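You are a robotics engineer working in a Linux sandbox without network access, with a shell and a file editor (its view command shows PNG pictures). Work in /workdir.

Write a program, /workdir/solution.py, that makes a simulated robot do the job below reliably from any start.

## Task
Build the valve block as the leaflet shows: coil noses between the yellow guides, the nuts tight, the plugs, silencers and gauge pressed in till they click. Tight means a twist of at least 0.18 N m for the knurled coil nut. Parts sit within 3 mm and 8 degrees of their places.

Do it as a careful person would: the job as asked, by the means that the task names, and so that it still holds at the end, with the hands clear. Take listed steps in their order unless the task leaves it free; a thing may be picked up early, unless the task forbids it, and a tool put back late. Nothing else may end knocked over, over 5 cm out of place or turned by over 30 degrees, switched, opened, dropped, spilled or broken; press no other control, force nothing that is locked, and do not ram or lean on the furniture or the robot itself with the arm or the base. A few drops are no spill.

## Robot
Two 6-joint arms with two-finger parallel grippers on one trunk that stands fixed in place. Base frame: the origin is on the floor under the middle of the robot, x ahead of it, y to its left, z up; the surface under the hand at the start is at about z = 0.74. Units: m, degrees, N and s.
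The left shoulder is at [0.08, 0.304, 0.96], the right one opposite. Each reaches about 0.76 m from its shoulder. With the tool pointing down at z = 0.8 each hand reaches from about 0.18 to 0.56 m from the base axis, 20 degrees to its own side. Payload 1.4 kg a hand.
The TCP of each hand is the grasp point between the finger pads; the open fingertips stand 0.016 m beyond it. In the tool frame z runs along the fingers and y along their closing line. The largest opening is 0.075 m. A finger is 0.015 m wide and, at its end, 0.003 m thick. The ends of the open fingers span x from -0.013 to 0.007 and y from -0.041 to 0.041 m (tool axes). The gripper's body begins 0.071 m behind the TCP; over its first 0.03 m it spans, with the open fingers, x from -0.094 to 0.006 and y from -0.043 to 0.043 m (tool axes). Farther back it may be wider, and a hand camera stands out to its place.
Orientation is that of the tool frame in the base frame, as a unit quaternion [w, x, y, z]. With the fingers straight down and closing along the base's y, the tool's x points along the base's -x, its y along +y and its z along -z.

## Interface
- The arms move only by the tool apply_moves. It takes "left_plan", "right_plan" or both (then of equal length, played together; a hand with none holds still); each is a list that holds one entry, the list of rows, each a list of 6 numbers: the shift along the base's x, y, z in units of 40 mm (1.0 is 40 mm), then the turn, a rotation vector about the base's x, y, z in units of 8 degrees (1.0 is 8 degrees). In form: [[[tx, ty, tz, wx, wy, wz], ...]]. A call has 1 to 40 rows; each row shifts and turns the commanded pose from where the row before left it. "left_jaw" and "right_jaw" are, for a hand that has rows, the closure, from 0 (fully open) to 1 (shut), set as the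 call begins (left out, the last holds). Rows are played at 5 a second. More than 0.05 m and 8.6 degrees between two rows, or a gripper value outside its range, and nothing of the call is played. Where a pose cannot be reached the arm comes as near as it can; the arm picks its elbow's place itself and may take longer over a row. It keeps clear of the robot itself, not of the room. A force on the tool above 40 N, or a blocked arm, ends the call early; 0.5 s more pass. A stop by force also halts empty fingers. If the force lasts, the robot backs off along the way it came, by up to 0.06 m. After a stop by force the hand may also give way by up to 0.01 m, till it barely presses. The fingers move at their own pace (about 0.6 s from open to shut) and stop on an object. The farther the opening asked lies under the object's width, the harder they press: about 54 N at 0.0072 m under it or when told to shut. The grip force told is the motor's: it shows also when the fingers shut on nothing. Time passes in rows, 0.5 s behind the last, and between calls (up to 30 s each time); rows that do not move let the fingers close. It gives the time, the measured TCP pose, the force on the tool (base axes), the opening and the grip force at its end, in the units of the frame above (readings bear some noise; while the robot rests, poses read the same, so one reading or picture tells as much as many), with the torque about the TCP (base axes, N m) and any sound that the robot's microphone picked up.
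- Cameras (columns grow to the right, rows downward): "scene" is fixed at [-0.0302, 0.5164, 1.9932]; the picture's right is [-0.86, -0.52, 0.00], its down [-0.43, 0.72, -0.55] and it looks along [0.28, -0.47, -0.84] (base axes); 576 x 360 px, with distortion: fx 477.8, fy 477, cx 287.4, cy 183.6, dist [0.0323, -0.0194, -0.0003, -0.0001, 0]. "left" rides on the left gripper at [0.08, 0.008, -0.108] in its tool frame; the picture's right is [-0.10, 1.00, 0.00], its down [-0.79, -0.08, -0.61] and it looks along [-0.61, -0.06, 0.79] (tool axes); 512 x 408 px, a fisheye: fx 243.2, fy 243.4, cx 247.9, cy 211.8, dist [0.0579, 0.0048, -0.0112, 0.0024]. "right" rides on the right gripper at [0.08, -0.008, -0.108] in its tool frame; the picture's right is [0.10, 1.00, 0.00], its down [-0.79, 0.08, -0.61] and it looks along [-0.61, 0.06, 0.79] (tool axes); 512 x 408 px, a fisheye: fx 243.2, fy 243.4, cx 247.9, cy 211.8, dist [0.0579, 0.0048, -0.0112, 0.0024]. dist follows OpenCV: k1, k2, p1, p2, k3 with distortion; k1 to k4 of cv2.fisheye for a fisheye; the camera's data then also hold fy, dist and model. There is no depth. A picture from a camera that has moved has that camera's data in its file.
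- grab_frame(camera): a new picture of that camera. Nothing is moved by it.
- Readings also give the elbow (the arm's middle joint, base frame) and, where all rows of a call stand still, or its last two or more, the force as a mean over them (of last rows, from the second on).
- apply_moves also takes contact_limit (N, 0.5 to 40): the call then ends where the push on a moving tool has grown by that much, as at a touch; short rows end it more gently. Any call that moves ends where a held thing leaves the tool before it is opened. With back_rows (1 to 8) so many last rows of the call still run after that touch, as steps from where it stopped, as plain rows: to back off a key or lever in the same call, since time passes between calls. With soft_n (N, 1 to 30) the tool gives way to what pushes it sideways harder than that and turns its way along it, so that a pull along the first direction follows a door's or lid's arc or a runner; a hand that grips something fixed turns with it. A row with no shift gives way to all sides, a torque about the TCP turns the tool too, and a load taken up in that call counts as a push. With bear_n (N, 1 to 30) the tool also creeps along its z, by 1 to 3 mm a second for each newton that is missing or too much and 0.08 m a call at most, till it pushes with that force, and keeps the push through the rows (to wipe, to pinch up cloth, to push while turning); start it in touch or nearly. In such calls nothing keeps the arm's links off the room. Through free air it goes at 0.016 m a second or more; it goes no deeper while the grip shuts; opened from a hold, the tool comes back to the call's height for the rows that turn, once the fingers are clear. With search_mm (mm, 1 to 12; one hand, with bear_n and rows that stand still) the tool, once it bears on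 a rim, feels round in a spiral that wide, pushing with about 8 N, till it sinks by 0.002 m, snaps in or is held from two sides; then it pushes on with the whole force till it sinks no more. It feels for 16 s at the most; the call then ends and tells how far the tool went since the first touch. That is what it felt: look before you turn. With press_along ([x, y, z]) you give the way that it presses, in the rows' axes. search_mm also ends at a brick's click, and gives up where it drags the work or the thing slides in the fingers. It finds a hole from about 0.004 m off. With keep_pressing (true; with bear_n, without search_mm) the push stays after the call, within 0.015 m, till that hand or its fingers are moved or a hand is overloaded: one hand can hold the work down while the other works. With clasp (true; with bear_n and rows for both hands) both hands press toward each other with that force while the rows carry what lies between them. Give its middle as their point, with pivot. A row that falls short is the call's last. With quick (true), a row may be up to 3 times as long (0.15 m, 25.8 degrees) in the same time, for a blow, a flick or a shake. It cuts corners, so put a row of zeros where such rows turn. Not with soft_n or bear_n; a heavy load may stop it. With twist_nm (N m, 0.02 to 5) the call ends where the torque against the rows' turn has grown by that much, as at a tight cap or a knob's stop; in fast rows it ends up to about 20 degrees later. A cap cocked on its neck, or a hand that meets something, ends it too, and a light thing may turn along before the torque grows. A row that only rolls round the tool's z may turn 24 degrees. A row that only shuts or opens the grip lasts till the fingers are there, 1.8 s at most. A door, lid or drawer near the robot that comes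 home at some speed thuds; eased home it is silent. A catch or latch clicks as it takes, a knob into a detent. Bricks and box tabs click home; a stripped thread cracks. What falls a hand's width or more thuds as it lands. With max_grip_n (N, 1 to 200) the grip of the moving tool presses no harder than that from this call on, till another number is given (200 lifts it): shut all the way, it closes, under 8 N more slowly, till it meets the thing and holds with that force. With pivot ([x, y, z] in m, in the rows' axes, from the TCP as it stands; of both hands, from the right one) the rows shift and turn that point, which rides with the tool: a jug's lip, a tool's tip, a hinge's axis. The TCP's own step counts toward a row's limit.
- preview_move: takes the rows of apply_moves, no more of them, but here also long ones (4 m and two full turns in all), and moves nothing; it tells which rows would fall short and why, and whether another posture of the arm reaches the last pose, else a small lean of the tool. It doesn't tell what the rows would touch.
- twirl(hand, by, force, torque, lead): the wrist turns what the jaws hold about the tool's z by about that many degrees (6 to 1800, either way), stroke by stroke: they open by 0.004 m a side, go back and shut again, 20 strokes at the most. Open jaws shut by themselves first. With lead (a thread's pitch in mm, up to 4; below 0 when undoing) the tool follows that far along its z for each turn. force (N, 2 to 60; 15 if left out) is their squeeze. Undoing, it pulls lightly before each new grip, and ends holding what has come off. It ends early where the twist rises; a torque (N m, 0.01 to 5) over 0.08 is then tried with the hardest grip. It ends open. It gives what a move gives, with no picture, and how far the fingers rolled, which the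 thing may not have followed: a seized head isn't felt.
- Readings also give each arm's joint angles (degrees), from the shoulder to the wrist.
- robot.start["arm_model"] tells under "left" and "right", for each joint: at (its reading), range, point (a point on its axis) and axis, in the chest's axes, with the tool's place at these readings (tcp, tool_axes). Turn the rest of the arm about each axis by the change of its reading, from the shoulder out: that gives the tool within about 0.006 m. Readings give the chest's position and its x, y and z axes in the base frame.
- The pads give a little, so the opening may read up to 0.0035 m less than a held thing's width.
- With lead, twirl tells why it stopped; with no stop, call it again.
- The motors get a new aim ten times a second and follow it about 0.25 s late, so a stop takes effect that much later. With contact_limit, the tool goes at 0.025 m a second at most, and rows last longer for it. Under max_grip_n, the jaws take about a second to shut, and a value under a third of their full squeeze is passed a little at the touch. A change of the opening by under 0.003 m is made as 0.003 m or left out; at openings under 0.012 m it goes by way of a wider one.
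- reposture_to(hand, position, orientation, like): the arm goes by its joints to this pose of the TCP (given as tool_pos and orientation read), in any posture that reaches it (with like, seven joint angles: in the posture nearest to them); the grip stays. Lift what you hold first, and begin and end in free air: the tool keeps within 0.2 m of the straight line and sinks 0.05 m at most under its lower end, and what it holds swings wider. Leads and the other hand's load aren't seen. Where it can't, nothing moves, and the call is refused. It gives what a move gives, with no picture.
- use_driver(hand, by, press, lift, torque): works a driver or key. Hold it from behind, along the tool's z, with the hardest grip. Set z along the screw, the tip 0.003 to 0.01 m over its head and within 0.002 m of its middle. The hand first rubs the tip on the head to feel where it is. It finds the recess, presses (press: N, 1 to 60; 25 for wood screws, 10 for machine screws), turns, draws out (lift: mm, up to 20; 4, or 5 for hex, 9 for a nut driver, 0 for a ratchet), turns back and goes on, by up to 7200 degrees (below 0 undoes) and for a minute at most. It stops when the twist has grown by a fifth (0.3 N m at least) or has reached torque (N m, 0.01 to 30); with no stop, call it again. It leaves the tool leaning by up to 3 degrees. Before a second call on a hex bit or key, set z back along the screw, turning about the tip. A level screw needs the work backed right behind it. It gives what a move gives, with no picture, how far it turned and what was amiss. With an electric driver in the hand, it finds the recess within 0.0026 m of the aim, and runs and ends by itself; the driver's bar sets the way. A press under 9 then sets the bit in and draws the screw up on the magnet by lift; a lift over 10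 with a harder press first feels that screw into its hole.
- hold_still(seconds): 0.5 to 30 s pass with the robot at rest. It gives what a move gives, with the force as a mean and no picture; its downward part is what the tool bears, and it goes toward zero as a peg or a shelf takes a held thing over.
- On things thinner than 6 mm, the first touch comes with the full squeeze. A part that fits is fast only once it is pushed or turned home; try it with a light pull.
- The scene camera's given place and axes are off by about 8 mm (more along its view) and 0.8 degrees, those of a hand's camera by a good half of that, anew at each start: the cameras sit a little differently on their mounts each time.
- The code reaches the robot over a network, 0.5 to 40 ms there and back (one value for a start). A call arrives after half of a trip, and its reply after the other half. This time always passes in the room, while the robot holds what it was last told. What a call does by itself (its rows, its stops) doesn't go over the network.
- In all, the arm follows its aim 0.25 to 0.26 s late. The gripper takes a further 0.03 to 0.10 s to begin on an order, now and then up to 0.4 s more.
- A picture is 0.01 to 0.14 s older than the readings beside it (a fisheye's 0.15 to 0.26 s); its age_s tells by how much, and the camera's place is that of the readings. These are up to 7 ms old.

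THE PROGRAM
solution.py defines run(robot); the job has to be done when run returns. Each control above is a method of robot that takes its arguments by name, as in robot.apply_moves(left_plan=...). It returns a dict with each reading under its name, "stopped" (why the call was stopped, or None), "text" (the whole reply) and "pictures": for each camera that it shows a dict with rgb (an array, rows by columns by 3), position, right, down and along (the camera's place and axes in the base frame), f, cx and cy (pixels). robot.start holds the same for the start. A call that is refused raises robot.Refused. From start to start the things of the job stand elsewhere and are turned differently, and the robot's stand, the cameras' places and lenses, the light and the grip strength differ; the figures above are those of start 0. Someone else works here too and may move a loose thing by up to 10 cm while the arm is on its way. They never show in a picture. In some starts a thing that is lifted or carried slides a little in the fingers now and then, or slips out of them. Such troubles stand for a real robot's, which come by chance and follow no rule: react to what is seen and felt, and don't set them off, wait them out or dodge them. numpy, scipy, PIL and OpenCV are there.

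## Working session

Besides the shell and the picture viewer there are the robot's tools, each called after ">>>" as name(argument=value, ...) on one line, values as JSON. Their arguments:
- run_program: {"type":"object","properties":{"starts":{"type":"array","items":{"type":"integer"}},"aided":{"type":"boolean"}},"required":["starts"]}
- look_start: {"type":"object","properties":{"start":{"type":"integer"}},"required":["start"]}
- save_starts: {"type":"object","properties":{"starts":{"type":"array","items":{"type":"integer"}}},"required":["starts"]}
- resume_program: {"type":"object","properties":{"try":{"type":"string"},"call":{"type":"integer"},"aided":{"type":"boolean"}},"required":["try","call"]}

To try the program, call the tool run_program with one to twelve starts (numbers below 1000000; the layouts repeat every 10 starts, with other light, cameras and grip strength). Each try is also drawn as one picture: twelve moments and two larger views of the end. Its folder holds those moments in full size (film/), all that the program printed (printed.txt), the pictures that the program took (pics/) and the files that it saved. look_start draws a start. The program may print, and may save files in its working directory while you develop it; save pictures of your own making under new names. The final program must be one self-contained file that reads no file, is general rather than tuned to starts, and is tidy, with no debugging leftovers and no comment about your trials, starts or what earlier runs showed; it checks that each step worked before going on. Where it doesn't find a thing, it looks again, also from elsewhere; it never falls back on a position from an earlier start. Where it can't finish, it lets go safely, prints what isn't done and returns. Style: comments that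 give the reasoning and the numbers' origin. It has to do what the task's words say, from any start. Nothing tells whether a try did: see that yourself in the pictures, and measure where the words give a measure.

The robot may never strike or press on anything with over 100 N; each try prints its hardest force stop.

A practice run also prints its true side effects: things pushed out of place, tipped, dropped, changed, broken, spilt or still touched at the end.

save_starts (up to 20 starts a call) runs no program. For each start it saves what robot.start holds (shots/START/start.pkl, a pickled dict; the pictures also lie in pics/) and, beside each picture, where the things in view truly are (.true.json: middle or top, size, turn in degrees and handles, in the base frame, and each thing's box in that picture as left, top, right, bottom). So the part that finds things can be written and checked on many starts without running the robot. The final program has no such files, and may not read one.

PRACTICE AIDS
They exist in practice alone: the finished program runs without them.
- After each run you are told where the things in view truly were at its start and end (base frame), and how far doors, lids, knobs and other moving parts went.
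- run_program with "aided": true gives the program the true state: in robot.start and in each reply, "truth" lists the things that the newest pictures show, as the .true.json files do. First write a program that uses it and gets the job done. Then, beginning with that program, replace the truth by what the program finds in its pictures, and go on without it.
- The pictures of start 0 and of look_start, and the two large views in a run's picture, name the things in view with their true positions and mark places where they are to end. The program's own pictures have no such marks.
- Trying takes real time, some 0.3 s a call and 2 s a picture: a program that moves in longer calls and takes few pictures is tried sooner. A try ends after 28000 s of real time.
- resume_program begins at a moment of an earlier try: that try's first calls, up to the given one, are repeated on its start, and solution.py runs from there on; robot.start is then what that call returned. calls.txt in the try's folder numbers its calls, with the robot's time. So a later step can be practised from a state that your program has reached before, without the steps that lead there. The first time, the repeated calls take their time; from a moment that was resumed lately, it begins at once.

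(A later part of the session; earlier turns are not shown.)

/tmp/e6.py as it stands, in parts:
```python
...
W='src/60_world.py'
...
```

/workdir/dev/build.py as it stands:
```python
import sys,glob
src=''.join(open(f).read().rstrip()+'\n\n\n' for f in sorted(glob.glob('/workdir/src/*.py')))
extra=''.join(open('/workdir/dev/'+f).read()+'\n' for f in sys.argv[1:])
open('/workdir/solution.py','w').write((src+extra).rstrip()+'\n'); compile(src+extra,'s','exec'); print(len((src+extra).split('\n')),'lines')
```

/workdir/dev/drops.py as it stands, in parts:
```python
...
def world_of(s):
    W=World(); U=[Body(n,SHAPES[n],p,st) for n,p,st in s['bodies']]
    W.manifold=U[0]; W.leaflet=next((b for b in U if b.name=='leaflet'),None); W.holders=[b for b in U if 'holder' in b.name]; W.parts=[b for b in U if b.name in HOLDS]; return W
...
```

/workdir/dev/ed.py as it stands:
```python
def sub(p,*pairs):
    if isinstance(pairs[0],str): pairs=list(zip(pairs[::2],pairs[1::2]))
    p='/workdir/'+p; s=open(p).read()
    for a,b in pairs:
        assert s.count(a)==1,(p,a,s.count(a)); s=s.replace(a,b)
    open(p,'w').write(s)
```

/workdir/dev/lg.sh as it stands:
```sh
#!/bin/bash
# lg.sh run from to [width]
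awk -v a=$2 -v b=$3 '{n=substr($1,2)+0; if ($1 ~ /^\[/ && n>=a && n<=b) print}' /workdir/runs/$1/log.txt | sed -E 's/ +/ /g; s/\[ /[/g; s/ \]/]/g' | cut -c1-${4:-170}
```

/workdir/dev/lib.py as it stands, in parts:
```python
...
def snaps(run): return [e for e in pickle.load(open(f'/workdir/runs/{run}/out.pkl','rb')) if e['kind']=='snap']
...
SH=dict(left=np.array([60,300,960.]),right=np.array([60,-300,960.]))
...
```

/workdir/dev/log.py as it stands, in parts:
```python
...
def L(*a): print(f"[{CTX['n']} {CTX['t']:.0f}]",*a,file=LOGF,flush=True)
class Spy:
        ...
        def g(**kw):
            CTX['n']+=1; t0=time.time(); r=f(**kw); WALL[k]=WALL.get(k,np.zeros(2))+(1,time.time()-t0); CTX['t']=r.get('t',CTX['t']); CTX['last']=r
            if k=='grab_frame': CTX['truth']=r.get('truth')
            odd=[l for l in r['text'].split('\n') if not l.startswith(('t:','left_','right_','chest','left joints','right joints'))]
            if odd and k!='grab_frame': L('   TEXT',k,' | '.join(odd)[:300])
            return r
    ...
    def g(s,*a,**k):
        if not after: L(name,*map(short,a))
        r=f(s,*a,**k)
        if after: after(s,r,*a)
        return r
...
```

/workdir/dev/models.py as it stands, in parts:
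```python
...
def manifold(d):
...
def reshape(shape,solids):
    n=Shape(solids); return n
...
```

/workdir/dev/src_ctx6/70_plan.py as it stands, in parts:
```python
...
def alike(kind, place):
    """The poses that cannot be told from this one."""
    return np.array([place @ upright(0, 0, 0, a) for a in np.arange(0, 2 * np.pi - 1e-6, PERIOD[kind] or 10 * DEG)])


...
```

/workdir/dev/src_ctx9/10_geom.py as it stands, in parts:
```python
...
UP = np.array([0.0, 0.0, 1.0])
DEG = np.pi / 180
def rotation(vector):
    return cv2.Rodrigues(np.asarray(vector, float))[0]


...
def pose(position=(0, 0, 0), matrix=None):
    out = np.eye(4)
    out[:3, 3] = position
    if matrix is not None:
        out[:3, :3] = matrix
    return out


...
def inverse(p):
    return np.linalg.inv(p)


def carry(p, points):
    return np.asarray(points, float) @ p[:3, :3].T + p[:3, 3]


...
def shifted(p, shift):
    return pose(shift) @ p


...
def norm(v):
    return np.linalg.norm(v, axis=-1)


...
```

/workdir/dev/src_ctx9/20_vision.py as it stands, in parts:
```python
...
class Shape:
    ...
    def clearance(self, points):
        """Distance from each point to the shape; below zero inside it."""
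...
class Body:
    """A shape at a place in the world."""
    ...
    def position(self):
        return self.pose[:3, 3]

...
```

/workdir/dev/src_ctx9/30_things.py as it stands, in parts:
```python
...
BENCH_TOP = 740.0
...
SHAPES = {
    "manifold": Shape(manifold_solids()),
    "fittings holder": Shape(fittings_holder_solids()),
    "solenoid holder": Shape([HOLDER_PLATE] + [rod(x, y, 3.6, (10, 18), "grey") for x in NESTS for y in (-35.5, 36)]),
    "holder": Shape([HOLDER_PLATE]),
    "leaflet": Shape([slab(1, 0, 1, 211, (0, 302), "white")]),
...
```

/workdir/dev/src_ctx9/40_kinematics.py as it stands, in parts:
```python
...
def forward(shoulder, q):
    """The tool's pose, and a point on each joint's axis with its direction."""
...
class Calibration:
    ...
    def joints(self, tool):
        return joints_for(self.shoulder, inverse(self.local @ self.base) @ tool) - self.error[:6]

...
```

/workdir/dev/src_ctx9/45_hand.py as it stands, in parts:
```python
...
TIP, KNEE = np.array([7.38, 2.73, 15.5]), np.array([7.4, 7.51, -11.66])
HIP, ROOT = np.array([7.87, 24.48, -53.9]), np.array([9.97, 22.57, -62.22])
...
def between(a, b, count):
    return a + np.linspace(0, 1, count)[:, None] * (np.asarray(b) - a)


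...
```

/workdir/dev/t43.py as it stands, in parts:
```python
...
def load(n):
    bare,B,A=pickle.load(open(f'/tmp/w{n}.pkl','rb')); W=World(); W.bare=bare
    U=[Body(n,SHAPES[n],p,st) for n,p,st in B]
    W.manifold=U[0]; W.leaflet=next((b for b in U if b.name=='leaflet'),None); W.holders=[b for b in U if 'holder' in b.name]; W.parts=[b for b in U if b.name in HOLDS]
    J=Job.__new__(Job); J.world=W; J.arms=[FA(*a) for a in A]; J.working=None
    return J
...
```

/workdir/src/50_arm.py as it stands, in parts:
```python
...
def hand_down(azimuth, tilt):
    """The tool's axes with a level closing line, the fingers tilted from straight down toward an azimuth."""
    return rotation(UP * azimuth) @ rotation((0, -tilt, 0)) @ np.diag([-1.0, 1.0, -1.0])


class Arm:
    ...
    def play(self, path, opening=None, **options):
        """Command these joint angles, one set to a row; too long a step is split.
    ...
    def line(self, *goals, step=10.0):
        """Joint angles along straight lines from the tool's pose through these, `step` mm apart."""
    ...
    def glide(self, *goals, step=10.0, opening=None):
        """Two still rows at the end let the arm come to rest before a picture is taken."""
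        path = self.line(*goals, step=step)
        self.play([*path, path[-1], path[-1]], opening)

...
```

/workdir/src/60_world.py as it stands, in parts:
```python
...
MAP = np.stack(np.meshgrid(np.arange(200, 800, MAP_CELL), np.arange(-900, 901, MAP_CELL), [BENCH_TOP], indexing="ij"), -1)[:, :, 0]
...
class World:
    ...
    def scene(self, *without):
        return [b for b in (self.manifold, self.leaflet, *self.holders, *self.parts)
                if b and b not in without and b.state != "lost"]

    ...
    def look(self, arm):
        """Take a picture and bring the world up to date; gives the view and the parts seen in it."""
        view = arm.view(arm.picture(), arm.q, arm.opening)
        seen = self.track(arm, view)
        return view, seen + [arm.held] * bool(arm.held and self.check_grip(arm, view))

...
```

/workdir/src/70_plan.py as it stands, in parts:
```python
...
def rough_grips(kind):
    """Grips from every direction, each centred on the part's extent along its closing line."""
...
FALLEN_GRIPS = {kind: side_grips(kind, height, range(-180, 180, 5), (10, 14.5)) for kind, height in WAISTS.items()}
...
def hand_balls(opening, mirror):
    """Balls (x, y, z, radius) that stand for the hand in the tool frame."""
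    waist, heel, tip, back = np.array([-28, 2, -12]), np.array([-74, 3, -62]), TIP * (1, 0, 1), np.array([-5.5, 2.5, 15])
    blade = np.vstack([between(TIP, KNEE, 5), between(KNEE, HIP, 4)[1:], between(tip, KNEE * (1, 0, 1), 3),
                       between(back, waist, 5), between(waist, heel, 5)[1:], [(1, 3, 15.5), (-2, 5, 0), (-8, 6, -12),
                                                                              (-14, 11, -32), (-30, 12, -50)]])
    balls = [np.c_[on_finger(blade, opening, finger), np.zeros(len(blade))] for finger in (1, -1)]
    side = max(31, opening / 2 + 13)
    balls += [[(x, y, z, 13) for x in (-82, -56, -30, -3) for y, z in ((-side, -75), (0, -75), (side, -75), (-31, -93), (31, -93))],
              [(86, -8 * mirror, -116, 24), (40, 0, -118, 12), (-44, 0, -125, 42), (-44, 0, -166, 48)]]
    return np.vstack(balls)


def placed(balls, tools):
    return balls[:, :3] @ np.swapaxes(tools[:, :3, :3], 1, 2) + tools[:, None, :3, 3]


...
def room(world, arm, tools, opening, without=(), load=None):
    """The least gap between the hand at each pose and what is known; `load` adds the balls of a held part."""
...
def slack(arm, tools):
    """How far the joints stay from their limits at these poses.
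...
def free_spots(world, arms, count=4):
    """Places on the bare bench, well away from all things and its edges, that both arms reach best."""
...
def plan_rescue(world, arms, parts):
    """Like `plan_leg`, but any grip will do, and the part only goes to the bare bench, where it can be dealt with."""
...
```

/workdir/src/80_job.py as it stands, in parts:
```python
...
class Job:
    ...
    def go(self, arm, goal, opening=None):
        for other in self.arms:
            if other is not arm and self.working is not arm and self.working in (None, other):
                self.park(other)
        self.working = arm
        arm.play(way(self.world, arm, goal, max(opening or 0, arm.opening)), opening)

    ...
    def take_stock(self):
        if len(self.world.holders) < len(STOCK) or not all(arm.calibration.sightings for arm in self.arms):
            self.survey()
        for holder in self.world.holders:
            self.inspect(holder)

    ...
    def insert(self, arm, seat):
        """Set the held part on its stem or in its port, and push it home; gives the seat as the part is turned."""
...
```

```bash
cd /workdir && dev/lg.sh 021_start34 520 622 150 | grep -v "stops so far" | grep -v "  play\| play " | head -90
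```

```text
[520 979] TEXT apply_moves stopped in row 5 (right hand): the torque grew by the amount asked; the commanded pose is now the measured one
[523 982] TURN 28.5 200 0.38 5.0
[527 986] TEXT apply_moves stopped in row 3 (right hand): the torque grew by the amount asked; the commanded pose is now the measured one
[530 989] TURN 28.5 200 0.38 0.9
[532 991] look ma0.70/765 seen 0 sh-1.00 tool [543.5 -5. 893.8] ERR [-0.2 -0.2 7.7] tilt 0 TRUE [0.1 0.2 -0.5] yaw 107 
[532 991] MEASURE nut -0.5 sh 0.85 ERR [-0.2 -0.1 0.] tilt 0 TRUE [0.1 0.2 -0.5] yaw 107
[532 991] fit_part nut [510. -48. 833.]
[532 991] fetch nut [510. -48. 833.]
[532 991] take left nut w25.6 tilt-5 [395. 295. 750.]
[532 991] park right
[535 1002] look so0.63/177 nu0.86/72 ma0.40/673 seen 1 sh0.90 tool [394.4 297.1 841.5] ERR [2. -5. 0.1] tilt 0 
[537 1005] look nu0.81/72 ma0.52/553 so0.58/161 seen 1 sh0.81 tool [392.6 294.3 801.] ERR [1. -3.4 0.2] tilt 0 
[539 1007] look nu0.75/72 ma0.54/393 so0.65/106 seen 1 sh0.75 tool [392. 293.3 773.1] ERR [1.1 -2.7 0.3] tilt 0 
[542 1012] set_down left [280. 0. 740.]
[542 1012] carry_to left [280. 0. 740.] 20
[543 1014] TEXT apply_moves stopped in row 7 (left hand): the held thing left the tool; the commanded pose is now the measured one
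[544 1015] TROUBLE the part slipped out of the fingers 
[544 1015] recover
[546 1017] fit_part nut [510. -48. 833.]
[546 1017] fetch nut [510. -48. 833.]
[546 1017] hunt nut
[546 1017] look_at 240 0
[548 1020] look so0.61/264 ma0.71/646 seen 0 sh-1.00 tool [368.6 181.7 883.8] ERR [43.3 -4.9 37.9] tilt 90 
[548 1020] examine nut 
[548 1020] look_at 190 50 30
[550 1023] look so0.56/239 ma0.64/644 seen 0 sh-1.00 tool [388.7 204.3 827.6] ERR [43.3 -4.9 37.9] tilt 90 
[550 1023] look_at 190 -50 30
[552 1028] look so0.57/164 ma0.37/981 seen 0 sh-1.00 tool [387.4 235.8 827.1] ERR [43.3 -4.9 37.9] tilt 90 
[552 1028] look_at 190 0 5
[554 1031] look so0.55/242 ma0.69/624 seen 0 sh-1.00 tool [416.3 211.8 833.5] ERR [43.3 -4.9 37.9] tilt 90 
[554 1031] MAKEOUT 0.64 [405.4 220.4 751.9] up [-1. 0.3 0.] ERR [-1.2 -0.5 -1.1] tilt 90
[554 1031] HUNTED nut [405.4 220.4 752.2] up [-0.9 0.3 -0.] ERR [-1.2 -0.5 -0.8] tilt 90
[554 1031] take left nut w25.6 tilt90 [398. 223. 752.]
[556 1055] look so0.46/266 nu0.63/103 ma0.72/529 seen 1 sh0.71 tool [407.8 219.2 838.4] ERR [-0.6 -3.1 -1.1] tilt 90 
[558 1058] look nu0.66/102 ma0.64/326 so0.52/254 seen 1 sh0.66 tool [404.5 219.5 797.8] ERR [-0.1 -3.1 -0.4] tilt 90 
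[560 1060] look nu0.61/100 ma0.61/312 so0.51/229 seen 1 sh0.61 tool [405.3 218.9 770.9] ERR [-0. -3. 0.4] tilt 90 
[563 1065] set_down left [286. 103. 752.]
[563 1065] carry_to left [286. 103. 752.] 20
[565 1068] look ma0.56/529 seen 1 sh0.69 tool [289.2 115.2 784.7] ERR [-0.2 -0.8 -4.4] tilt 91 grip [6.4 -0.1 19.8]
[565 1068] press [289. 108. 772.] 3
[566 1072] let_go left loose
[568 1075] hunt nut
[568 1075] look_at 240 0
[570 1081] look ma0.75/379 seen 0 sh-1.00 tool [273.2 104.9 882.5] ERR [0.3 -0. -0.8] tilt 90 
[570 1081] examine nut 
[570 1081] look_at 190 50 30
[572 1084] look ma0.57/347 seen 0 sh-1.00 tool [281.3 103. 830.2] ERR [0.3 -0. -0.8] tilt 90 
[572 1084] look_at 190 -50 30
[574 1088] look ma0.54/731 seen 0 sh-1.00 tool [273. 132.1 827.] ERR [0.3 -0. -0.8] tilt 90 
[574 1088] look_at 190 0 5
[576 1091] look so0.70/136 ma0.53/100 seen 0 sh-1.00 tool [289.4 98.5 831.1] ERR [0.3 -0. -0.8] tilt 90 
[576 1091] MAKEOUT 0.77 [284.8 111. 753.1] up [-1. -0.3 -0.] ERR [1.8 -1. 0.1] tilt 90
[576 1091] HUNTED nut [284.8 111. 752.2] up [-0.9 -0.3 0.] ERR [1.8 -1. -0.8] tilt 90
[576 1091] take left nut w25.6 tilt50 [281. 104. 752.]
[578 1116] look nu0.91/69 ma0.61/1030 seen 1 sh0.91 tool [289.1 117.4 830.1] ERR [2.5 -1.8 -0.8] tilt 90 
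[580 1118] look nu0.89/72 ma0.73/302 seen 1 sh0.89 tool [287.8 117.8 788.2] ERR [1.7 -0.6 -0.7] tilt 90 
[582 1120] look nu0.82/73 ma0.75/118 seen 1 sh0.82 tool [288. 118.9 766.] ERR [1.4 -0.6 -1.5] tilt 90 
[589 1131] insert left [510. -48. 833.]
[589 1131] carry_to left [510. -48. 833.] 23.8 90
[591 1136] look ma0.58/1044 seen 1 sh0.73 foot [-1.8 -3.6 23.8] lean [2. -2.8] yaw -0.0 ERR [0.5 0.1 1.3] tilt 4 TRUE [-2.1 -4.1 22.5] yaw -4 grip [-2
[593 1139] look ma0.63/1079 seen 1 sh0.71 foot [3.3 -2.9 13.] lean [0. 0.5] yaw 0.0 ERR [-0.4 0.6 0.5] tilt 0 TRUE [3.7 -3.5 12.5] yaw -4 grip [-2.4 -
[596 1144] TEXT apply_moves heard: thud | stopped in row 4 (left hand): the held thing left the tool; the commanded pose is now the measured one
[597 1144] TROUBLE the part slipped out of the fingers 
[597 1144] recover
[599 1147] fit_part nut [510. -48. 833.]
[599 1147] fetch nut [510. -48. 833.]
[599 1147] hunt nut
[599 1147] examine nut 
[599 1147] look_at 190 50 30
[601 1149] look pl0.83/75 pl0.80/75 ma0.65/1061 seen 2 sh-1.00 tool [464.9 -58. 904.3] ERR [57.9 -1.2 9.9] tilt 0 TRUE [-57.9 0.2 -0.5] yaw 107 
[601 1149] look_at 190 -50 30
[603 1153] look ma0.65/567 seen 0 sh-1.00 tool [495.2 -2.2 907.1] ERR [57.9 -1.2 9.9] tilt 0 TRUE [-57.9 0.2 -0.5] yaw 107 
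[603 1153] look_at 190 0 5
[605 1156] look ma0.65/1032 seen 0 sh-1.00 tool [480.5 -29.7 912.5] ERR [57.9 -1.2 9.9] tilt 0 TRUE [-57.9 0.2 -0.5] yaw 107 
[605 1156] MAKEOUT 0.18 [517.6 -54. 837.7] up [-0.7 0.1 -0.7] ERR [59. 9.3 -2.3] tilt 0 TRUE [-57.9 0.2 -0.5] yaw 107
[605 1156] look_at 240 0
[607 1165] look ma0.69/1271 seen 0 sh0.35 tool [460.4 -14.4 873.2] ERR [59. 9.3 -2.3] tilt 0 TRUE [-57.9 0.2 -0.5] yaw 107 
[607 1165] look_at 240 60
[609 1169] look pl0.79/75 ma0.64/1165 seen 1 sh-1.00 tool [443.1 -61.2 866.3] ERR [59. 9.3 -2.3] tilt 0 TRUE [-57.9 0.2 -0.5] yaw 107 
[609 1169] examine nut 
[609 1169] look_at 190 50 30
[609 1169] park left
[612 1183] look ma0.66/672 seen 0 sh-1.00 tool [608.5 -92.9 819.5] ERR [59. 9.3 -2.3] tilt 0 TRUE [-57.9 0.2 -0.5] yaw 107 
[612 1183] look_at 190 -50 30
[614 1186] look fi0.99/74 pl0.75/12 si0.81/75 ma0.74/576 seen 1 sh-1.00 tool [586. -75.2 842.2] ERR [59. 9.3 -2.3] tilt 0 TRUE [-57.9 0.2 -0.5] yaw 10
[614 1186] look_at 190 0 5
[616 1187] look fi0.95/73 pl0.82/11 si0.80/75 ma0.77/583 seen 1 sh-1.00 tool [586. -74.8 845.1] ERR [59. 9.3 -2.3] tilt 0 TRUE [-57.9 0.2 -0.5] yaw 10
[616 1187] MAKEOUT 0.74 [660. -78.6 747.6] up [-0. 0. -1.] ERR [0.4 -1. -0.3] tilt 180
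[616 1187] HUNTED nut [660. -78.6 748.] up [-0. 0. -1.] ERR [0.4 -1. 0.] tilt 180
[616 1187] TROUBLE no grip brings a nut to its place 
```

View /workdir/runs/021_start34/film.png

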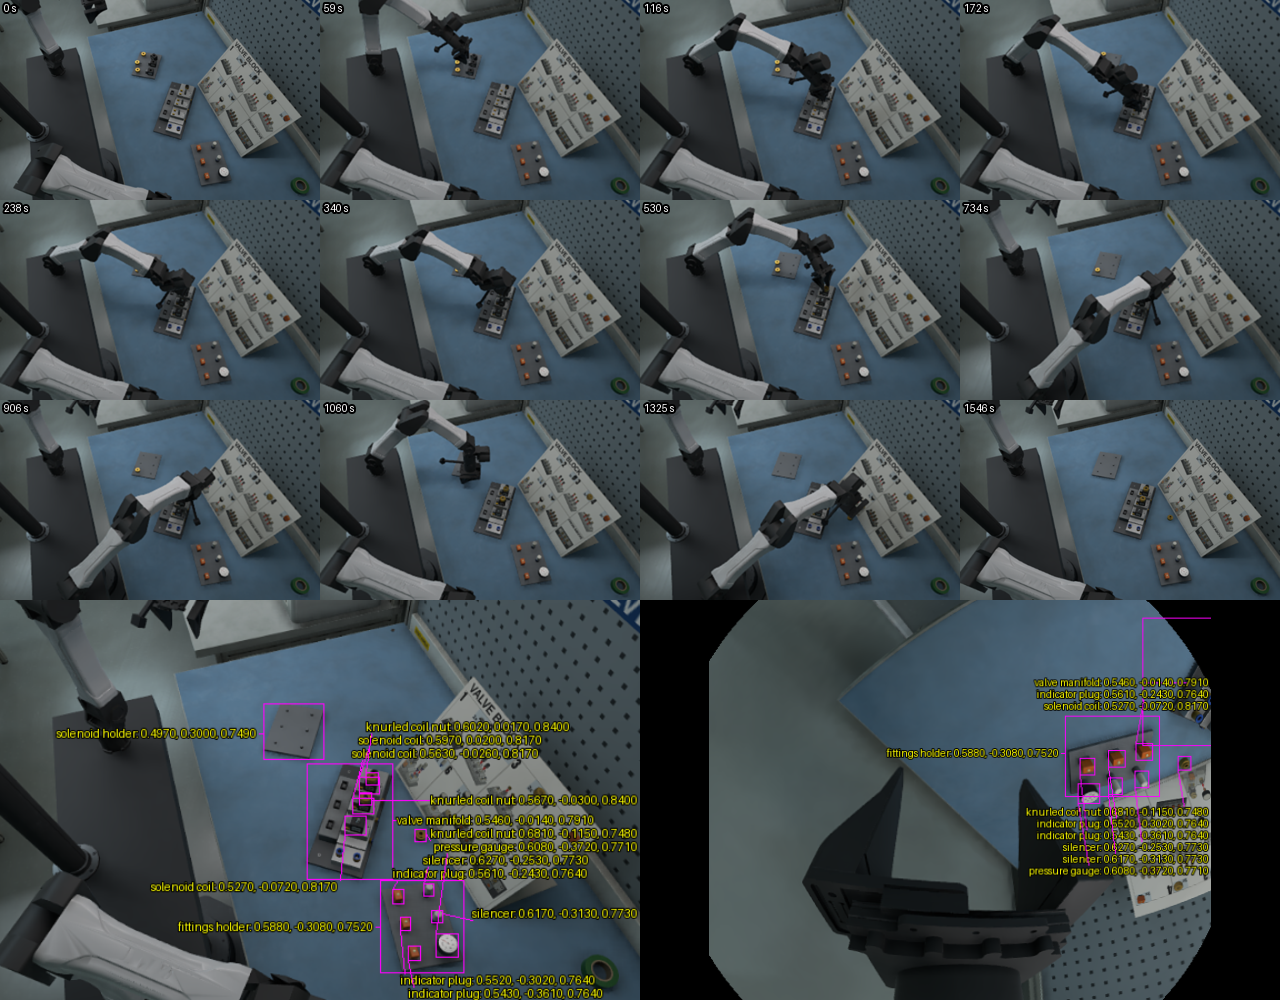

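```bash
cd /workdir && dev/lg.sh 021_start34 582 597 190 | grep -v "stops so far"; cat dev/drops.py | head -40; cat dev/t49.py
```

```text
[582 1120] look nu0.82/73 ma0.75/118 seen 1 sh0.82 tool [288. 118.9 766.] ERR [1.4 -0.6 -1.5] tilt 90 
[583 1122] play l 4 tool [289.2 117.5 771.3] F [-6.1 1.7 7.6] w 36.8
[584 1123] play l 4 tool [289.8 118.3 771.4] F [-4.5 1. 8.9] w 36.8
[585 1125] play l 4 tool [289.8 118.2 772.1] F [-4.2 1.4 8.2] w 36.8
[586 1126] play l 4 tool [289.8 118.2 772.3] F [-2.2 1.7 8.1] w 36.8
[587 1127] play l 4 tool [289.2 118.5 771.9] F [-3.4 1.6 8.3] w 36.8
[588 1128] play l 1 tool [289.2 118.6 772.] F [-0.6 0.2 1.5] w 23.7
[589 1131] play l 8 tool [288.4 118.5 794.2] F [1.7 0.1 -0.9] w 23.7
[589 1131] insert left [510. -48. 833.]
[589 1131] carry_to left [510. -48. 833.] 23.8 90
[590 1136] play l 22 foot [0.9 -3. 24.9] lean [-0.5 0.1] yaw -0.0 F [0.1 0.1 0.2] w 23.0
[591 1136] look ma0.58/1044 seen 1 sh0.73 foot [-1.8 -3.6 23.8] lean [2. -2.8] yaw -0.0 ERR [0.5 0.1 1.3] tilt 4 TRUE [-2.1 -4.1 22.5] yaw -4 grip [-2.4 -0.1 26.]
[592 1139] play l 8 foot [1.9 -3.2 13.6] lean [0.4 0.3] yaw -0.0 F [-3. 2.5 -0.9] w 23.0
[593 1139] look ma0.63/1079 seen 1 sh0.71 foot [3.3 -2.9 13.] lean [0. 0.5] yaw 0.0 ERR [-0.4 0.6 0.5] tilt 0 TRUE [3.7 -3.5 12.5] yaw -4 grip [-2.4 -0. 26.1]
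[594 1141] play l 4 foot [0.3 -2.5 10.2] lean [-0.3 0.3] yaw -0.0 F [0.3 -0.6 0.5] w 23.0
[595 1142] play l 4 foot [0.5 -2.2 10.1] lean [-0.2 0.7] yaw -0.0 F [-1.3 2. -0.1] w 23.0
[596 1144] TEXT apply_moves heard: thud | stopped in row 4 (left hand): the held thing left the tool; the commanded pose is now the measured one
[597 1144] TROUBLE the part slipped out of the fingers 
[597 1144] recover
from lib import *
def view_of(s):
    v=View.__new__(View); v.focal,v.centre,v.dist=s['lens']; v.pose=s['cam']; v.rgb=cv2.imdecode(s['rgb'],1).astype(np.float32); v.image=v.rgb@OPPONENT.T.astype(np.float32)
    v.free=np.unpackbits(s['free'])[:408*512].reshape(408,512)>0; v.q=s['q']; return v
def world_of(s):
    W=World(); U=[Body(n,SHAPES[n],p,st) for n,p,st in s['bodies']]
    W.manifold=U[0]; W.leaflet=next((b for b in U if b.name=='leaflet'),None); W.holders=[b for b in U if 'holder' in b.name]; W.parts=[b for b in U if b.name in HOLDS]; return W
def drops(pattern='017_*'):
    out=[]
    for d in sorted(glob.glob(f'/workdir/runs/{pattern}')):
        S=pickle.load(open(d+'/snaps.pkl','rb'))
        for key in dict.fromkeys(s['tag'][:2] for s in S if s['tag']):
            G=[s for s in S if s['tag'] and s['tag'][:2]==key]; first=[s for s in G if s['tag'][2]=='first']; close=[s for s in G if s['tag'][2]=='close']
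            if len(close)<3: continue
            s=close[-1]; C=s['bodies'][0][1]@inverse(s['M']); c=s['tag'][3]
            t=min((t for x in G for t in x['truth'] if NM.get(t['name'])==key[0]),key=lambda t:norm(carry(C,np.array(t['centre'])*1e3)-c))
            out.append(dict(name=d[-2:]+key[0][:2]+str(key[1]),kind=key[0],first=first,close=close,centre=c,tilt=t['tilt'],yaw=t['yaw']))
    return out
def crop(v,c,bodies=(),scene=None,h=40,k=2):
    u,w=np.clip(v.project(c).round().astype(int),h,(511-h,407-h)); return draw(v,bodies,scene,k,(u-h,w-h,u+h,w+h))
if __name__=='__main__':
    D=drops(); pickle.dump(D,open('/tmp/drops.pkl','wb')); ims=[]
    for d in D:
        im=crop(view_of(d['close'][2]),d['centre'],h=40,k=2).copy(); cv2.putText(im,f"{d['name']} {d['tilt']} {d['centre'][2]:.0f}",(2,12),0,.42,(255,255,255),1); ims.append(im)
    print(len(D)); mont(ims,11,'m.png')
from t43 import *
import drops as DR
D=pickle.load(open('/tmp/drops.pkl','rb'))
for d in D[int(sys.argv[1])::2]:
    k=d['kind']; lay=int(d['name'][1])
    if lay>6: continue
    J=load(10+lay); W=DR.world_of(d['close'][-1]); W.bare=J.world.bare; C=W.manifold.pose@inverse(J.world.manifold.pose)
    for a in J.arms: a.calibration.local=C@a.calibration.local
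    part=Body(k,SHAPES[k],pose(d['centre']-UP*SHAPES[k].height/2+np.random.normal(size=3)*4),'lost'); W.parts=[p for p in W.parts if norm(p.middle-d['centre'])>10]+[part]
    t0=time.time(); sh=W.make_out([DR.view_of(s) for s in d['close'][:3]],part); part.state='loose'; p0=part.pose; W.put_to_rest(part); t1=time.time()
    seat=W.manifold.pose@SEATS[k][0]; cr=W.crowded(part); how='leg'
    plan=plan_leg(W,J.arms,[part],seat) if stands(part.pose) or not cr else None
    if plan is None: how='rescue'; plan=plan_rescue(W,J.arms,[part])
    txt='NONE'
    if plan:
        a,_,place,g,goal=plan; t=place@g.tool; txt=f"{how} {a.side[0]} w{g.width} {'ROUGH' if g.rough else ''} tilt {np.arccos(-t[2,2])/DEG:.0f} cost {awkwardness(W,a,t[None],g.width,[part],28)[0]:.1f} {'seat' if goal is seat else ''}"
    print(d['name'],f"sh {sh:.2f} tilt {d['tilt']} got {lean_of(part.pose)/DEG:.0f} dz {part.pose[2,3]-p0[2,3]:.1f} {'crowded' if cr else ''} |",txt,f'{t1-t0:.0f}s {time.time()-t1:.0f}s',flush=True)
```

```bash
cd /workdir && cat > dev/t54.py <<'E'
from drops import *
for run,ns in (('021_start34',(578,580,582)),('019_start22',(342,344,346))):
    S=pickle.load(open(f'/workdir/runs/{run}/snaps.pkl','rb'))
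    for s in S:
        if s['n'] in ns:
            T=s['tool']; R=forward(SH[s['side']],s['q'])[0]
            print(run,s['n'],'z',T[:3,2],'x',T[:3,0],'tool',T[:3,3].round(),'read',R[:3,3].round(),'cam',carry(T,(86,0,-116)).round(),'camread',carry(R,(86,0,-116)).round(),(s['q']/DEG).round())
            C=s['M']@inverse(s['bodies'][0][1]); print('    true cam',carry(C@T,(86,0,-116)).round())
E
cd dev; python3 t54.py; dev/lg.sh 2>/dev/null; ./lg.sh 021_start34 576 583 190
```

```text
021_start34 578 z [-0.32 -0.55 -0.77] x [-0.4  -0.65  0.64] tool [289. 117. 830.] read [329. 103. 834.] cam [292. 125. 974.] camread [350. 104. 977.] [-13.  43. 100.  60. -36. -65.]
    true cam [323. 108. 974.]
021_start34 580 z [-0.34 -0.56 -0.76] x [-0.38 -0.65  0.66] tool [288. 118. 788.] read [327. 103. 792.] cam [294. 127. 932.] camread [352. 107. 935.] [-13.  49. 100.  54. -38. -65.]
    true cam [325. 110. 932.]
021_start34 582 z [-0.35 -0.58 -0.73] x [-0.37 -0.63  0.68] tool [288. 119. 766.] read [327. 103. 770.] cam [297. 132. 910.] camread [355. 110. 911.] [-12.  54.  99.  52. -39. -64.]
    true cam [328. 114. 910.]
019_start22 342 z [ 0.6  -0.36 -0.71] x [ 0.61 -0.36  0.7 ] tool [397.  -8. 823.] read [400.  -2. 822.] cam [380.   2. 966.] camread [383.   0. 966.] [ 60.  48.  91.  38. -43. -90.]
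    true cam [384.   4. 966.]
019_start22 344 z [ 0.62 -0.33 -0.71] x [ 0.61 -0.37  0.7 ] tool [398.  -7. 790.] read [401.  -0. 790.] cam [378.  -1. 933.] camread [381.  -1. 933.] [ 60.  52.  94.  29. -43. -91.]
    true cam [383.   1. 933.]
019_start22 346 z [ 0.63 -0.38 -0.67] x [ 0.58 -0.35  0.74] tool [398.  -6. 773.] read [400.   1. 772.] cam [374.   8. 915.] camread [377.   7. 914.] [ 61.  58.  89.  33. -46. -88.]
    true cam [379.  10. 915.]
[576 1091] look so0.70/136 ma0.53/100 seen 0 sh-1.00 tool [289.4 98.5 831.1] ERR [0.3 -0. -0.8] tilt 90 
[576 1091] MAKEOUT 0.77 [284.8 111. 753.1] up [-1. -0.3 -0.] ERR [1.8 -1. 0.1] tilt 90
[576 1091] HUNTED nut [284.8 111. 752.2] up [-0.9 -0.3 0.] ERR [1.8 -1. -0.8] tilt 90
[576 1091] take left nut w25.6 tilt50 [281. 104. 752.]
[577 1116] play l 12 tool [288.5 117.8 829.6] F [0. 0.2 0.6] w 37.1
[578 1116] look nu0.91/69 ma0.61/1030 seen 1 sh0.91 tool [289.1 117.4 830.1] ERR [2.5 -1.8 -0.8] tilt 90 
[579 1118] play l 9 tool [286.7 118.5 787.9] F [-0.1 -0.3 -0.4] w 37.1
[580 1118] look nu0.89/72 ma0.73/302 seen 1 sh0.89 tool [287.8 117.8 788.2] ERR [1.7 -0.6 -0.7] tilt 90 
[581 1120] play l 7 tool [287.6 118.4 765.4] F [-3.8 0.4 4.1] w 36.8
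[582 1120] look nu0.82/73 ma0.75/118 seen 1 sh0.82 tool [288. 118.9 766.] ERR [1.4 -0.6 -1.5] tilt 90 
[583 1122] play l 4 tool [289.2 117.5 771.3] F [-6.1 1.7 7.6] w 36.8
```

```bash
cd /workdir && cat > dev/xg.py <<'E'
def run(robot):
    job=Job(Spy(robot)); CTX['job']=job; W=job.world
    job.take_stock(); arm=job.arms[0]; out=[]
    spots=free_spots(W,[arm],12)
    for tilt,side,op in [(0,0,36),(45,0,36),(55,0,36),(65,0,36),(-20,0,36),(-30,0,36),(-40,0,36),(-50,0,36),(-60,0,36),(-45,0,70),(0,45,36),(0,-45,36),(0,60,36),(0,-60,0),(45,25,36),(45,-25,36),(-35,25,36)]:
        balls=hand_balls(op,arm.mirror); best=(0,None)
        for sp in MAP[W.bare][::7]:
            T=np.array([pose(sp,hand_down(az*DEG,tilt*DEG)@rotation((side*DEG,0,0))) for az in range(0,360,15)])
            low=(placed(balls,T[:1])[0,:,2]-balls[:,3]).min(); T[:,2,3]+=BENCH_TOP-low+30
            s=np.minimum(slack(arm,T),slack(arm,np.array([shifted(t,-UP*45) for t in T]))); ok=s>8*DEG
            if ok.any():
                r=room(W,arm,T[ok],op); sc=np.where(r>29.5,np.minimum(s[ok],25*DEG),0)
                if sc.max()>best[0]:
                    t=T[ok][sc.argmax()]; pts=placed(balls,t[None])[0]
                    if min(b.shape.clearance(carry(inverse(b.pose),pts*(1,1,0)+UP*745)).min() for b in W.scene())>45 and pts[:,0].min()>230: best=(sc.max(),t)
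        if best[1] is None: L('SKIP',tilt,side); continue
        try:
            job.go(arm,best[1],op); W.look(arm)
            try: arm.play(arm.line(shifted(arm.tool,-UP*55),step=1.5),contact_limit=3)
            except Trouble as t: pass
            W.look(arm); T=arm.tool; low=(placed(balls,T[None])[0,:,2]-balls[:,3]).min()
            print(tilt,side,op,'down',(-T[2,:3]).round(3).tolist(),'h',round(T[2,3]-BENCH_TOP,1),'model',round(T[2,3]-low,1),'F',arm.force.round().tolist())
            arm.glide(shifted(arm.tool,UP*50))
        except Trouble as t: L('TR',t)
E
python3 dev/build.py log.py xg.py
```

```text
2288 lines
```

>>> run_program(starts=[28], aided=true)

```text
start 28: the program ran to its end; ended at 241 s after 122 calls; force stops 0; side effects: none; picture: runs/022_start28/film.png
truly, at the start (base frame, m): valve manifold middle [0.404, -0.239, 0.791], turned -179.0 degrees; solenoid coil middle [0.447, 0.153, 0.765], turned -53.0 degrees; solenoid coil middle [0.483, 0.105, 0.765], turned -53.0 degrees; solenoid coil middle [0.521, 0.036, 0.765], turned 81.0 degrees; knurled coil nut middle [0.394, 0.113, 0.758], turned -53.0 degrees; knurled coil nut middle [0.432, 0.052, 0.759], turned 114.0 degrees; knurled coil nut middle [0.467, 0.018, 0.758], turned -53.0 degrees; indicator plug middle [0.367, -0.372, 0.764], turned -79.0 degrees; indicator plug middle [0.356, -0.417, 0.764], turned 15.0 degrees; indicator plug middle [0.389, -0.49, 0.764], turned -79.0 degrees; silencer middle [0.432, -0.36, 0.773], turned -79.0 degrees; silencer middle [0.443, -0.419, 0.773], turned -79.0 degrees; pressure gauge middle [0.454, -0.478, 0.771], turned -79.0 degrees; fittings holder middle [0.413, -0.425, 0.752], turned -79.0 degrees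; solenoid holder middle [0.459, 0.087, 0.749], turned -53.0 degrees
truly, at the end (base frame, m): valve manifold middle [0.404, -0.239, 0.791], turned -179.0 degrees; solenoid coil middle [0.447, 0.153, 0.765], turned -53.0 degrees; solenoid coil middle [0.483, 0.105, 0.765], turned -53.0 degrees; solenoid coil middle [0.521, 0.036, 0.765], turned 81.0 degrees; knurled coil nut middle [0.394, 0.113, 0.758], turned -53.0 degrees; knurled coil nut middle [0.432, 0.052, 0.759], turned 114.0 degrees; knurled coil nut middle [0.467, 0.018, 0.758], turned -53.0 degrees; indicator plug middle [0.367, -0.372, 0.764], turned -79.0 degrees; indicator plug middle [0.356, -0.417, 0.764], turned 15.0 degrees; indicator plug middle [0.389, -0.49, 0.764], turned -79.0 degrees; silencer middle [0.432, -0.36, 0.773], turned -79.0 degrees; silencer middle [0.443, -0.419, 0.773], turned -79.0 degrees; pressure gauge middle [0.454, -0.478, 0.771], turned -79.0 degrees; solenoid holder middle [0.459, 0.087, 0.749], turned -53.0 degrees; fittings holder middle [0.413, -0.425, 0.752], turned -79.0 degrees
0 0 36 down [0.013, -0.002, 1.0] h 46.5 model 15.6 F [0.0, 1.0, 0.0]
45 0 36 down [0.702, 0.018, 0.712] h 39.9 model 16.6 F [0.0, 1.0, -2.0]
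55 0 36 down [0.812, -0.006, 0.584] h 55.9 model 26.1 F [-0.0, -0.0, -0.0]
65 0 36 down [0.904, -0.009, 0.427] h 86.2 model 52.2 F [-2.0, 0.0, -0.0]
-20 0 36 down [-0.335, -0.001, 0.942] h 45.9 model 16.0 F [-1.0, 1.0, -0.0]
-30 0 36 down [-0.491, -0.001, 0.871] h 46.8 model 15.8 F [0.0, -1.0, 1.0]
-40 0 36 down [-0.636, 0.001, 0.771] h 46.7 model 15.1 F [-1.0, 1.0, -0.0]
-50 0 36 down [-0.76, 0.001, 0.65] h 59.3 model 26.6 F [-0.0, -1.0, 0.0]
-60 0 36 down [-0.865, -0.009, 0.502] h 71.4 model 46.5 F [0.0, -0.0, -0.0]
-45 0 70 down [-0.712, 0.006, 0.703] h 47.9 model 18.9 F [2.0, -1.0, 1.0]
0 45 36 down [0.007, 0.706, 0.708] h 57.8 model 25.8 F [-0.0, -0.0, 0.0]
0 -45 36 down [-0.011, -0.706, 0.708] h 54.4 model 25.8 F [-0.0, -0.0, -0.0]
0 60 36 down [-0.004, 0.866, 0.5] h 59.1 model 25.9 F [0.0, -0.0, -1.0]
0 -60 0 down [-0.006, -0.863, 0.505] h 41.9 model 10.4 F [0.0, 0.0, -0.0]
45 25 36 down [0.705, 0.298, 0.643] h 55.9 model 21.4 F [1.0, -1.0, 0.0]
45 -25 36 down [0.704, -0.301, 0.643] h 51.9 model 21.4 F [1.0, 0.0, 0.0]
-35 25 36 down [-0.568, 0.346, 0.747] h 53.2 model 21.4 F [1.0, -0.0, 1.0]
```

```bash
cd /workdir && python3 - <<'E'
import sys; sys.path.insert(0,'dev')
from ed import sub
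sub('dev/xg.py','''            try: arm.play(arm.line(shifted(arm.tool,-UP*55),step=1.5),contact_limit=3)
            except Trouble as t: pass
''','''            T=arm.tool
            for d in np.arange(12,70,4.):
                arm.play([arm.calibration.joints(shifted(T,-UP*d))]*3)
                if arm.force[2]>3.5: break
''')
E
python3 dev/build.py log.py xg.py
```

```text
2290 lines
```

>>> run_program(starts=[28], aided=true)

```text
start 28: the program ran to its end; ended at 380 s after 232 calls; force stops 0; side effects: none; picture: runs/023_start28/film.png
truly, at the start (base frame, m): valve manifold middle [0.404, -0.239, 0.791], turned -179.0 degrees; solenoid coil middle [0.447, 0.153, 0.765], turned -53.0 degrees; solenoid coil middle [0.483, 0.105, 0.765], turned -53.0 degrees; solenoid coil middle [0.521, 0.036, 0.765], turned 81.0 degrees; knurled coil nut middle [0.394, 0.113, 0.758], turned -53.0 degrees; knurled coil nut middle [0.432, 0.052, 0.759], turned 114.0 degrees; knurled coil nut middle [0.467, 0.018, 0.758], turned -53.0 degrees; indicator plug middle [0.367, -0.372, 0.764], turned -79.0 degrees; indicator plug middle [0.356, -0.417, 0.764], turned 15.0 degrees; indicator plug middle [0.389, -0.49, 0.764], turned -79.0 degrees; silencer middle [0.432, -0.36, 0.773], turned -79.0 degrees; silencer middle [0.443, -0.419, 0.773], turned -79.0 degrees; pressure gauge middle [0.454, -0.478, 0.771], turned -79.0 degrees; fittings holder middle [0.413, -0.425, 0.752], turned -79.0 degrees; solenoid holder middle [0.459, 0.087, 0.749], turned -53.0 degrees
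truly, at the end (base frame, m): valve manifold middle [0.404, -0.239, 0.791], turned -179.0 degrees; solenoid coil middle [0.447, 0.153, 0.765], turned -53.0 degrees; solenoid coil middle [0.483, 0.105, 0.765], turned -53.0 degrees; solenoid coil middle [0.521, 0.036, 0.765], turned 81.0 degrees; knurled coil nut middle [0.394, 0.113, 0.758], turned -53.0 degrees; indicator plug middle [0.367, -0.372, 0.764], turned -79.0 degrees; indicator plug middle [0.356, -0.417, 0.764], turned 15.0 degrees; indicator plug middle [0.389, -0.49, 0.764], turned -79.0 degrees; silencer middle [0.432, -0.36, 0.773], turned -79.0 degrees; silencer middle [0.443, -0.419, 0.773], turned -79.0 degrees; pressure gauge middle [0.454, -0.478, 0.771], turned -79.0 degrees; solenoid holder middle [0.459, 0.087, 0.749], turned -53.0 degrees; fittings holder middle [0.413, -0.425, 0.752], turned -79.0 degrees
0 0 36 down [0.011, -0.004, 1.0] h 16.2 model 15.7 F [0.0, 2.0, 6.0]
45 0 36 down [0.702, 0.012, 0.712] h 17.4 model 16.5 F [-2.0, 2.0, 7.0]
55 0 36 down [0.818, -0.001, 0.575] h 15.5 model 27.6 F [-1.0, 2.0, 5.0]
65 0 36 down [0.905, -0.001, 0.425] h 39.9 model 52.6 F [-0.0, 2.0, 4.0]
-20 0 36 down [-0.328, -0.002, 0.945] h 17.9 model 16.0 F [-0.0, 1.0, 5.0]
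-30 0 36 down [-0.495, -0.001, 0.869] h 18.3 model 15.8 F [-2.0, 2.0, 4.0]
-40 0 36 down [-0.637, 0.002, 0.771] h 18.5 model 15.1 F [-3.0, 2.0, 5.0]
-50 0 36 down [-0.761, -0.004, 0.649] h 36.7 model 26.9 F [-4.0, 3.0, 5.0]
-60 0 36 down [-0.87, -0.009, 0.493] h 54.4 model 47.7 F [-2.0, 0.0, 6.0]
-45 0 70 down [-0.716, 0.002, 0.698] h 29.5 model 19.4 F [-4.0, 1.0, 4.0]
0 45 36 down [0.006, 0.707, 0.707] h 25.8 model 25.8 F [-2.0, 2.0, 5.0]
0 -45 36 down [-0.012, -0.708, 0.706] h 25.4 model 25.8 F [-2.0, -1.0, 5.0]
0 60 36 down [-0.006, 0.867, 0.498] h 26.4 model 25.9 F [-2.0, 3.0, 4.0]
0 -60 0 down [-0.023, -0.87, 0.492] h 9.6 model 10.2 F [-0.0, -1.0, 5.0]
45 25 36 down [0.706, 0.295, 0.644] h 21.8 model 21.3 F [-1.0, 2.0, 5.0]
45 -25 36 down [0.705, -0.3, 0.643] h 20.7 model 21.4 F [-1.0, -2.0, 6.0]
-35 25 36 down [-0.575, 0.344, 0.743] h 28.1 model 21.3 F [-3.0, 0.0, 6.0]
```

```bash
cd /workdir && python3 - <<'E'
import sys; sys.path.insert(0,'dev')
from ed import sub
sub('src/70_plan.py','''    """Balls (x, y, z, radius) that stand for the hand in the tool frame."""
    waist, heel, tip, back = np.array([-28, 2, -12]), np.array([-74, 3, -62]), TIP * (1, 0, 1), np.array([-5.5, 2.5, 15])
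    blade = np.vstack([between(TIP, KNEE, 5), between(KNEE, HIP, 4)[1:], between(tip, KNEE * (1, 0, 1), 3),
                       between(back, waist, 5), between(waist, heel, 5)[1:], [(1, 3, 15.5), (-2, 5, 0), (-8, 6, -12),
                                                                              (-14, 11, -32), (-30, 12, -50)]])
''','''    """Balls (x, y, z, radius) that stand for the hand in the tool frame, as it meets the bench at various tilts."""
    back, waist, instep, heel = np.array([(-7, 2.5, 15.5), (-28, 2, -12), (-52, 2, -36), (-90.5, 3, -50)])
    blade = np.vstack([between(TIP, KNEE, 5), between(KNEE, HIP, 4)[1:], between(TIP, KNEE, 3) * (1, 0, 1),
                       between(back, waist, 5), between(waist, instep, 3)[1:], between(instep, heel, 3)[1:],
                       [(1, 3, 15.5), (-2, 5, 0), (-8, 6, -12), (-14, 11, -32), (-30, 12, -50), (-90.5, 20, -50)]])
''','(86, -8 * mirror, -116, 24)','(84, -8 * mirror, -116, 18)')
E
cd dev; python3 t53.py | head -4 | sed -E 's/\. +/ /g; s/ +/ /g'
cat > t55.py <<'E'
from t43 import *
import drops as DR
S=pickle.load(open('/workdir/runs/021_start34/snaps.pkl','rb')); s=S[-1]
J=load(14); W=DR.world_of(s); W.bare=J.world.bare; C=W.manifold.pose@inverse(J.world.manifold.pose)
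for a in J.arms: a.calibration.local=C@a.calibration.local
print([(b.name,b.position.round(),b.state) for b in W.scene() if b.name in('nut','leaflet','manifold','fittings holder')])
part=Body('nut',SHAPES['nut'],pose((660,-78.6,756),rotation((0,np.pi,0)))); W.parts=[p for p in W.parts if norm(p.middle-part.middle)>10]+[part]
a=J.arms[1]
for name,grips in (('fallen',FALLEN_GRIPS['nut']),('rough',rough_grips('nut'))):
    tools=(alike('nut',part.pose)[:,None]@np.array([g.tool for g in grips])).reshape(-1,4,4)
    ok=(tools[:,2,2]<-0.45)&(np.abs(tools[:,2,1])<0.55); tools=tools[ok]
    sl=np.minimum(slack(a,tools),slack(a,np.array([shifted(t,UP*28) for t in tools])))/DEG; T=tools[sl>0]; r=room(W,a,T,37,[part])
    print(name,len(tools),len(T))
    for i in np.argsort(-r)[:8]:
        per={b.name[:4]:round((b.shape.clearance(carry(inverse(b.pose),placed(hand_balls(37,1),T[i:i+1])[0]))-hand_balls(37,1)[:,3]).min()) for b in (W.manifold,W.leaflet,*W.holders)}
        print(round(r[i],1),'slack',round(sl[sl>0][i],1),'z',T[i][:3,2],'slant',round(T[i][2,1],2),per)
print(plan_rescue(W,J.arms,[part]) is not None)
E
python3 t55.py
```

```text
[164.52 856 420.15 46.83 960 45.86]
0 173 [-48.19 -21.51 -2.59 0.34 2.41 5.29 97.69]
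1 4 [-2.02 -1.63 -0.09 0.57 0.63 0.72 0.74]
2 39 [-14.58 -7.93 -2.84 0.33 2.55 4.23 10.96]
[('manifold', array([521.,  15., 740.]), 'loose'), ('leaflet', array([694., -85., 746.]), 'loose'), ('fittings holder', array([ 574., -277.,  740.]), 'loose'), ('nut', array([575.,  48., 832.]), 'home'), ('nut', array([543.,   0., 832.]), 'home')]
fallen 1800 91
0.5 slack 4.2 z [ 0.49  0.41 -0.77] slant -0.0 {'mani': 57, 'leaf': 17, 'fitt': 23, 'sole': 325}
0.5 slack 6.7 z [ 0.56  0.32 -0.77] slant -0.0 {'mani': 39, 'leaf': 19, 'fitt': 30, 'sole': 315}
0.5 slack 0.1 z [ 0.41  0.49 -0.77] slant -0.0 {'mani': 64, 'leaf': 15, 'fitt': 20, 'sole': 326}
0.5 slack 7.6 z [ 0.6   0.22 -0.77] slant -0.0 {'mani': 18, 'leaf': 22, 'fitt': 44, 'sole': 306}
0.1 slack 14.5 z [ 0.61  0.35 -0.71] slant -0.0 {'mani': 33, 'leaf': 20, 'fitt': 18, 'sole': 315}
0.1 slack 15.5 z [ 0.66  0.24 -0.71] slant -0.0 {'mani': 11, 'leaf': 23, 'fitt': 35, 'sole': 305}
0.1 slack 11.6 z [ 0.54  0.45 -0.71] slant -0.0 {'mani': 54, 'leaf': 17, 'fitt': 11, 'sole': 325}
-0.3 slack 6.8 z [ 0.63  0.11 -0.77] slant -0.0 {'mani': 0, 'leaf': 26, 'fitt': 64, 'sole': 299}
rough 1656 185
0.1 slack 14.5 z [ 0.61  0.35 -0.71] slant -0.0 {'mani': 33, 'leaf': 20, 'fitt': 18, 'sole': 315}
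0.1 slack 15.5 z [ 0.66  0.24 -0.71] slant -0.0 {'mani': 11, 'leaf': 23, 'fitt': 35, 'sole': 305}
0.1 slack 11.6 z [ 0.54  0.45 -0.71] slant -0.0 {'mani': 54, 'leaf': 17, 'fitt': 11, 'sole': 325}
-2.6 slack 7.0 z [ 0.45  0.54 -0.71] slant -0.0 {'mani': 63, 'leaf': 15, 'fitt': 8, 'sole': 329}
-3.1 slack 10.5 z [ 0.54  0.45 -0.71] slant -0.0 {'mani': 54, 'leaf': 14, 'fitt': 8, 'sole': 324}
-3.1 slack 6.0 z [ 0.45  0.54 -0.71] slant -0.0 {'mani': 63, 'leaf': 12, 'fitt': 7, 'sole': 327}
-3.1 slack 14.2 z [ 0.66  0.24 -0.71] slant -0.0 {'mani': 12, 'leaf': 19, 'fitt': 34, 'sole': 305}
-3.1 slack 13.3 z [ 0.61  0.35 -0.71] slant -0.0 {'mani': 33, 'leaf': 17, 'fitt': 17, 'sole': 314}
False
```

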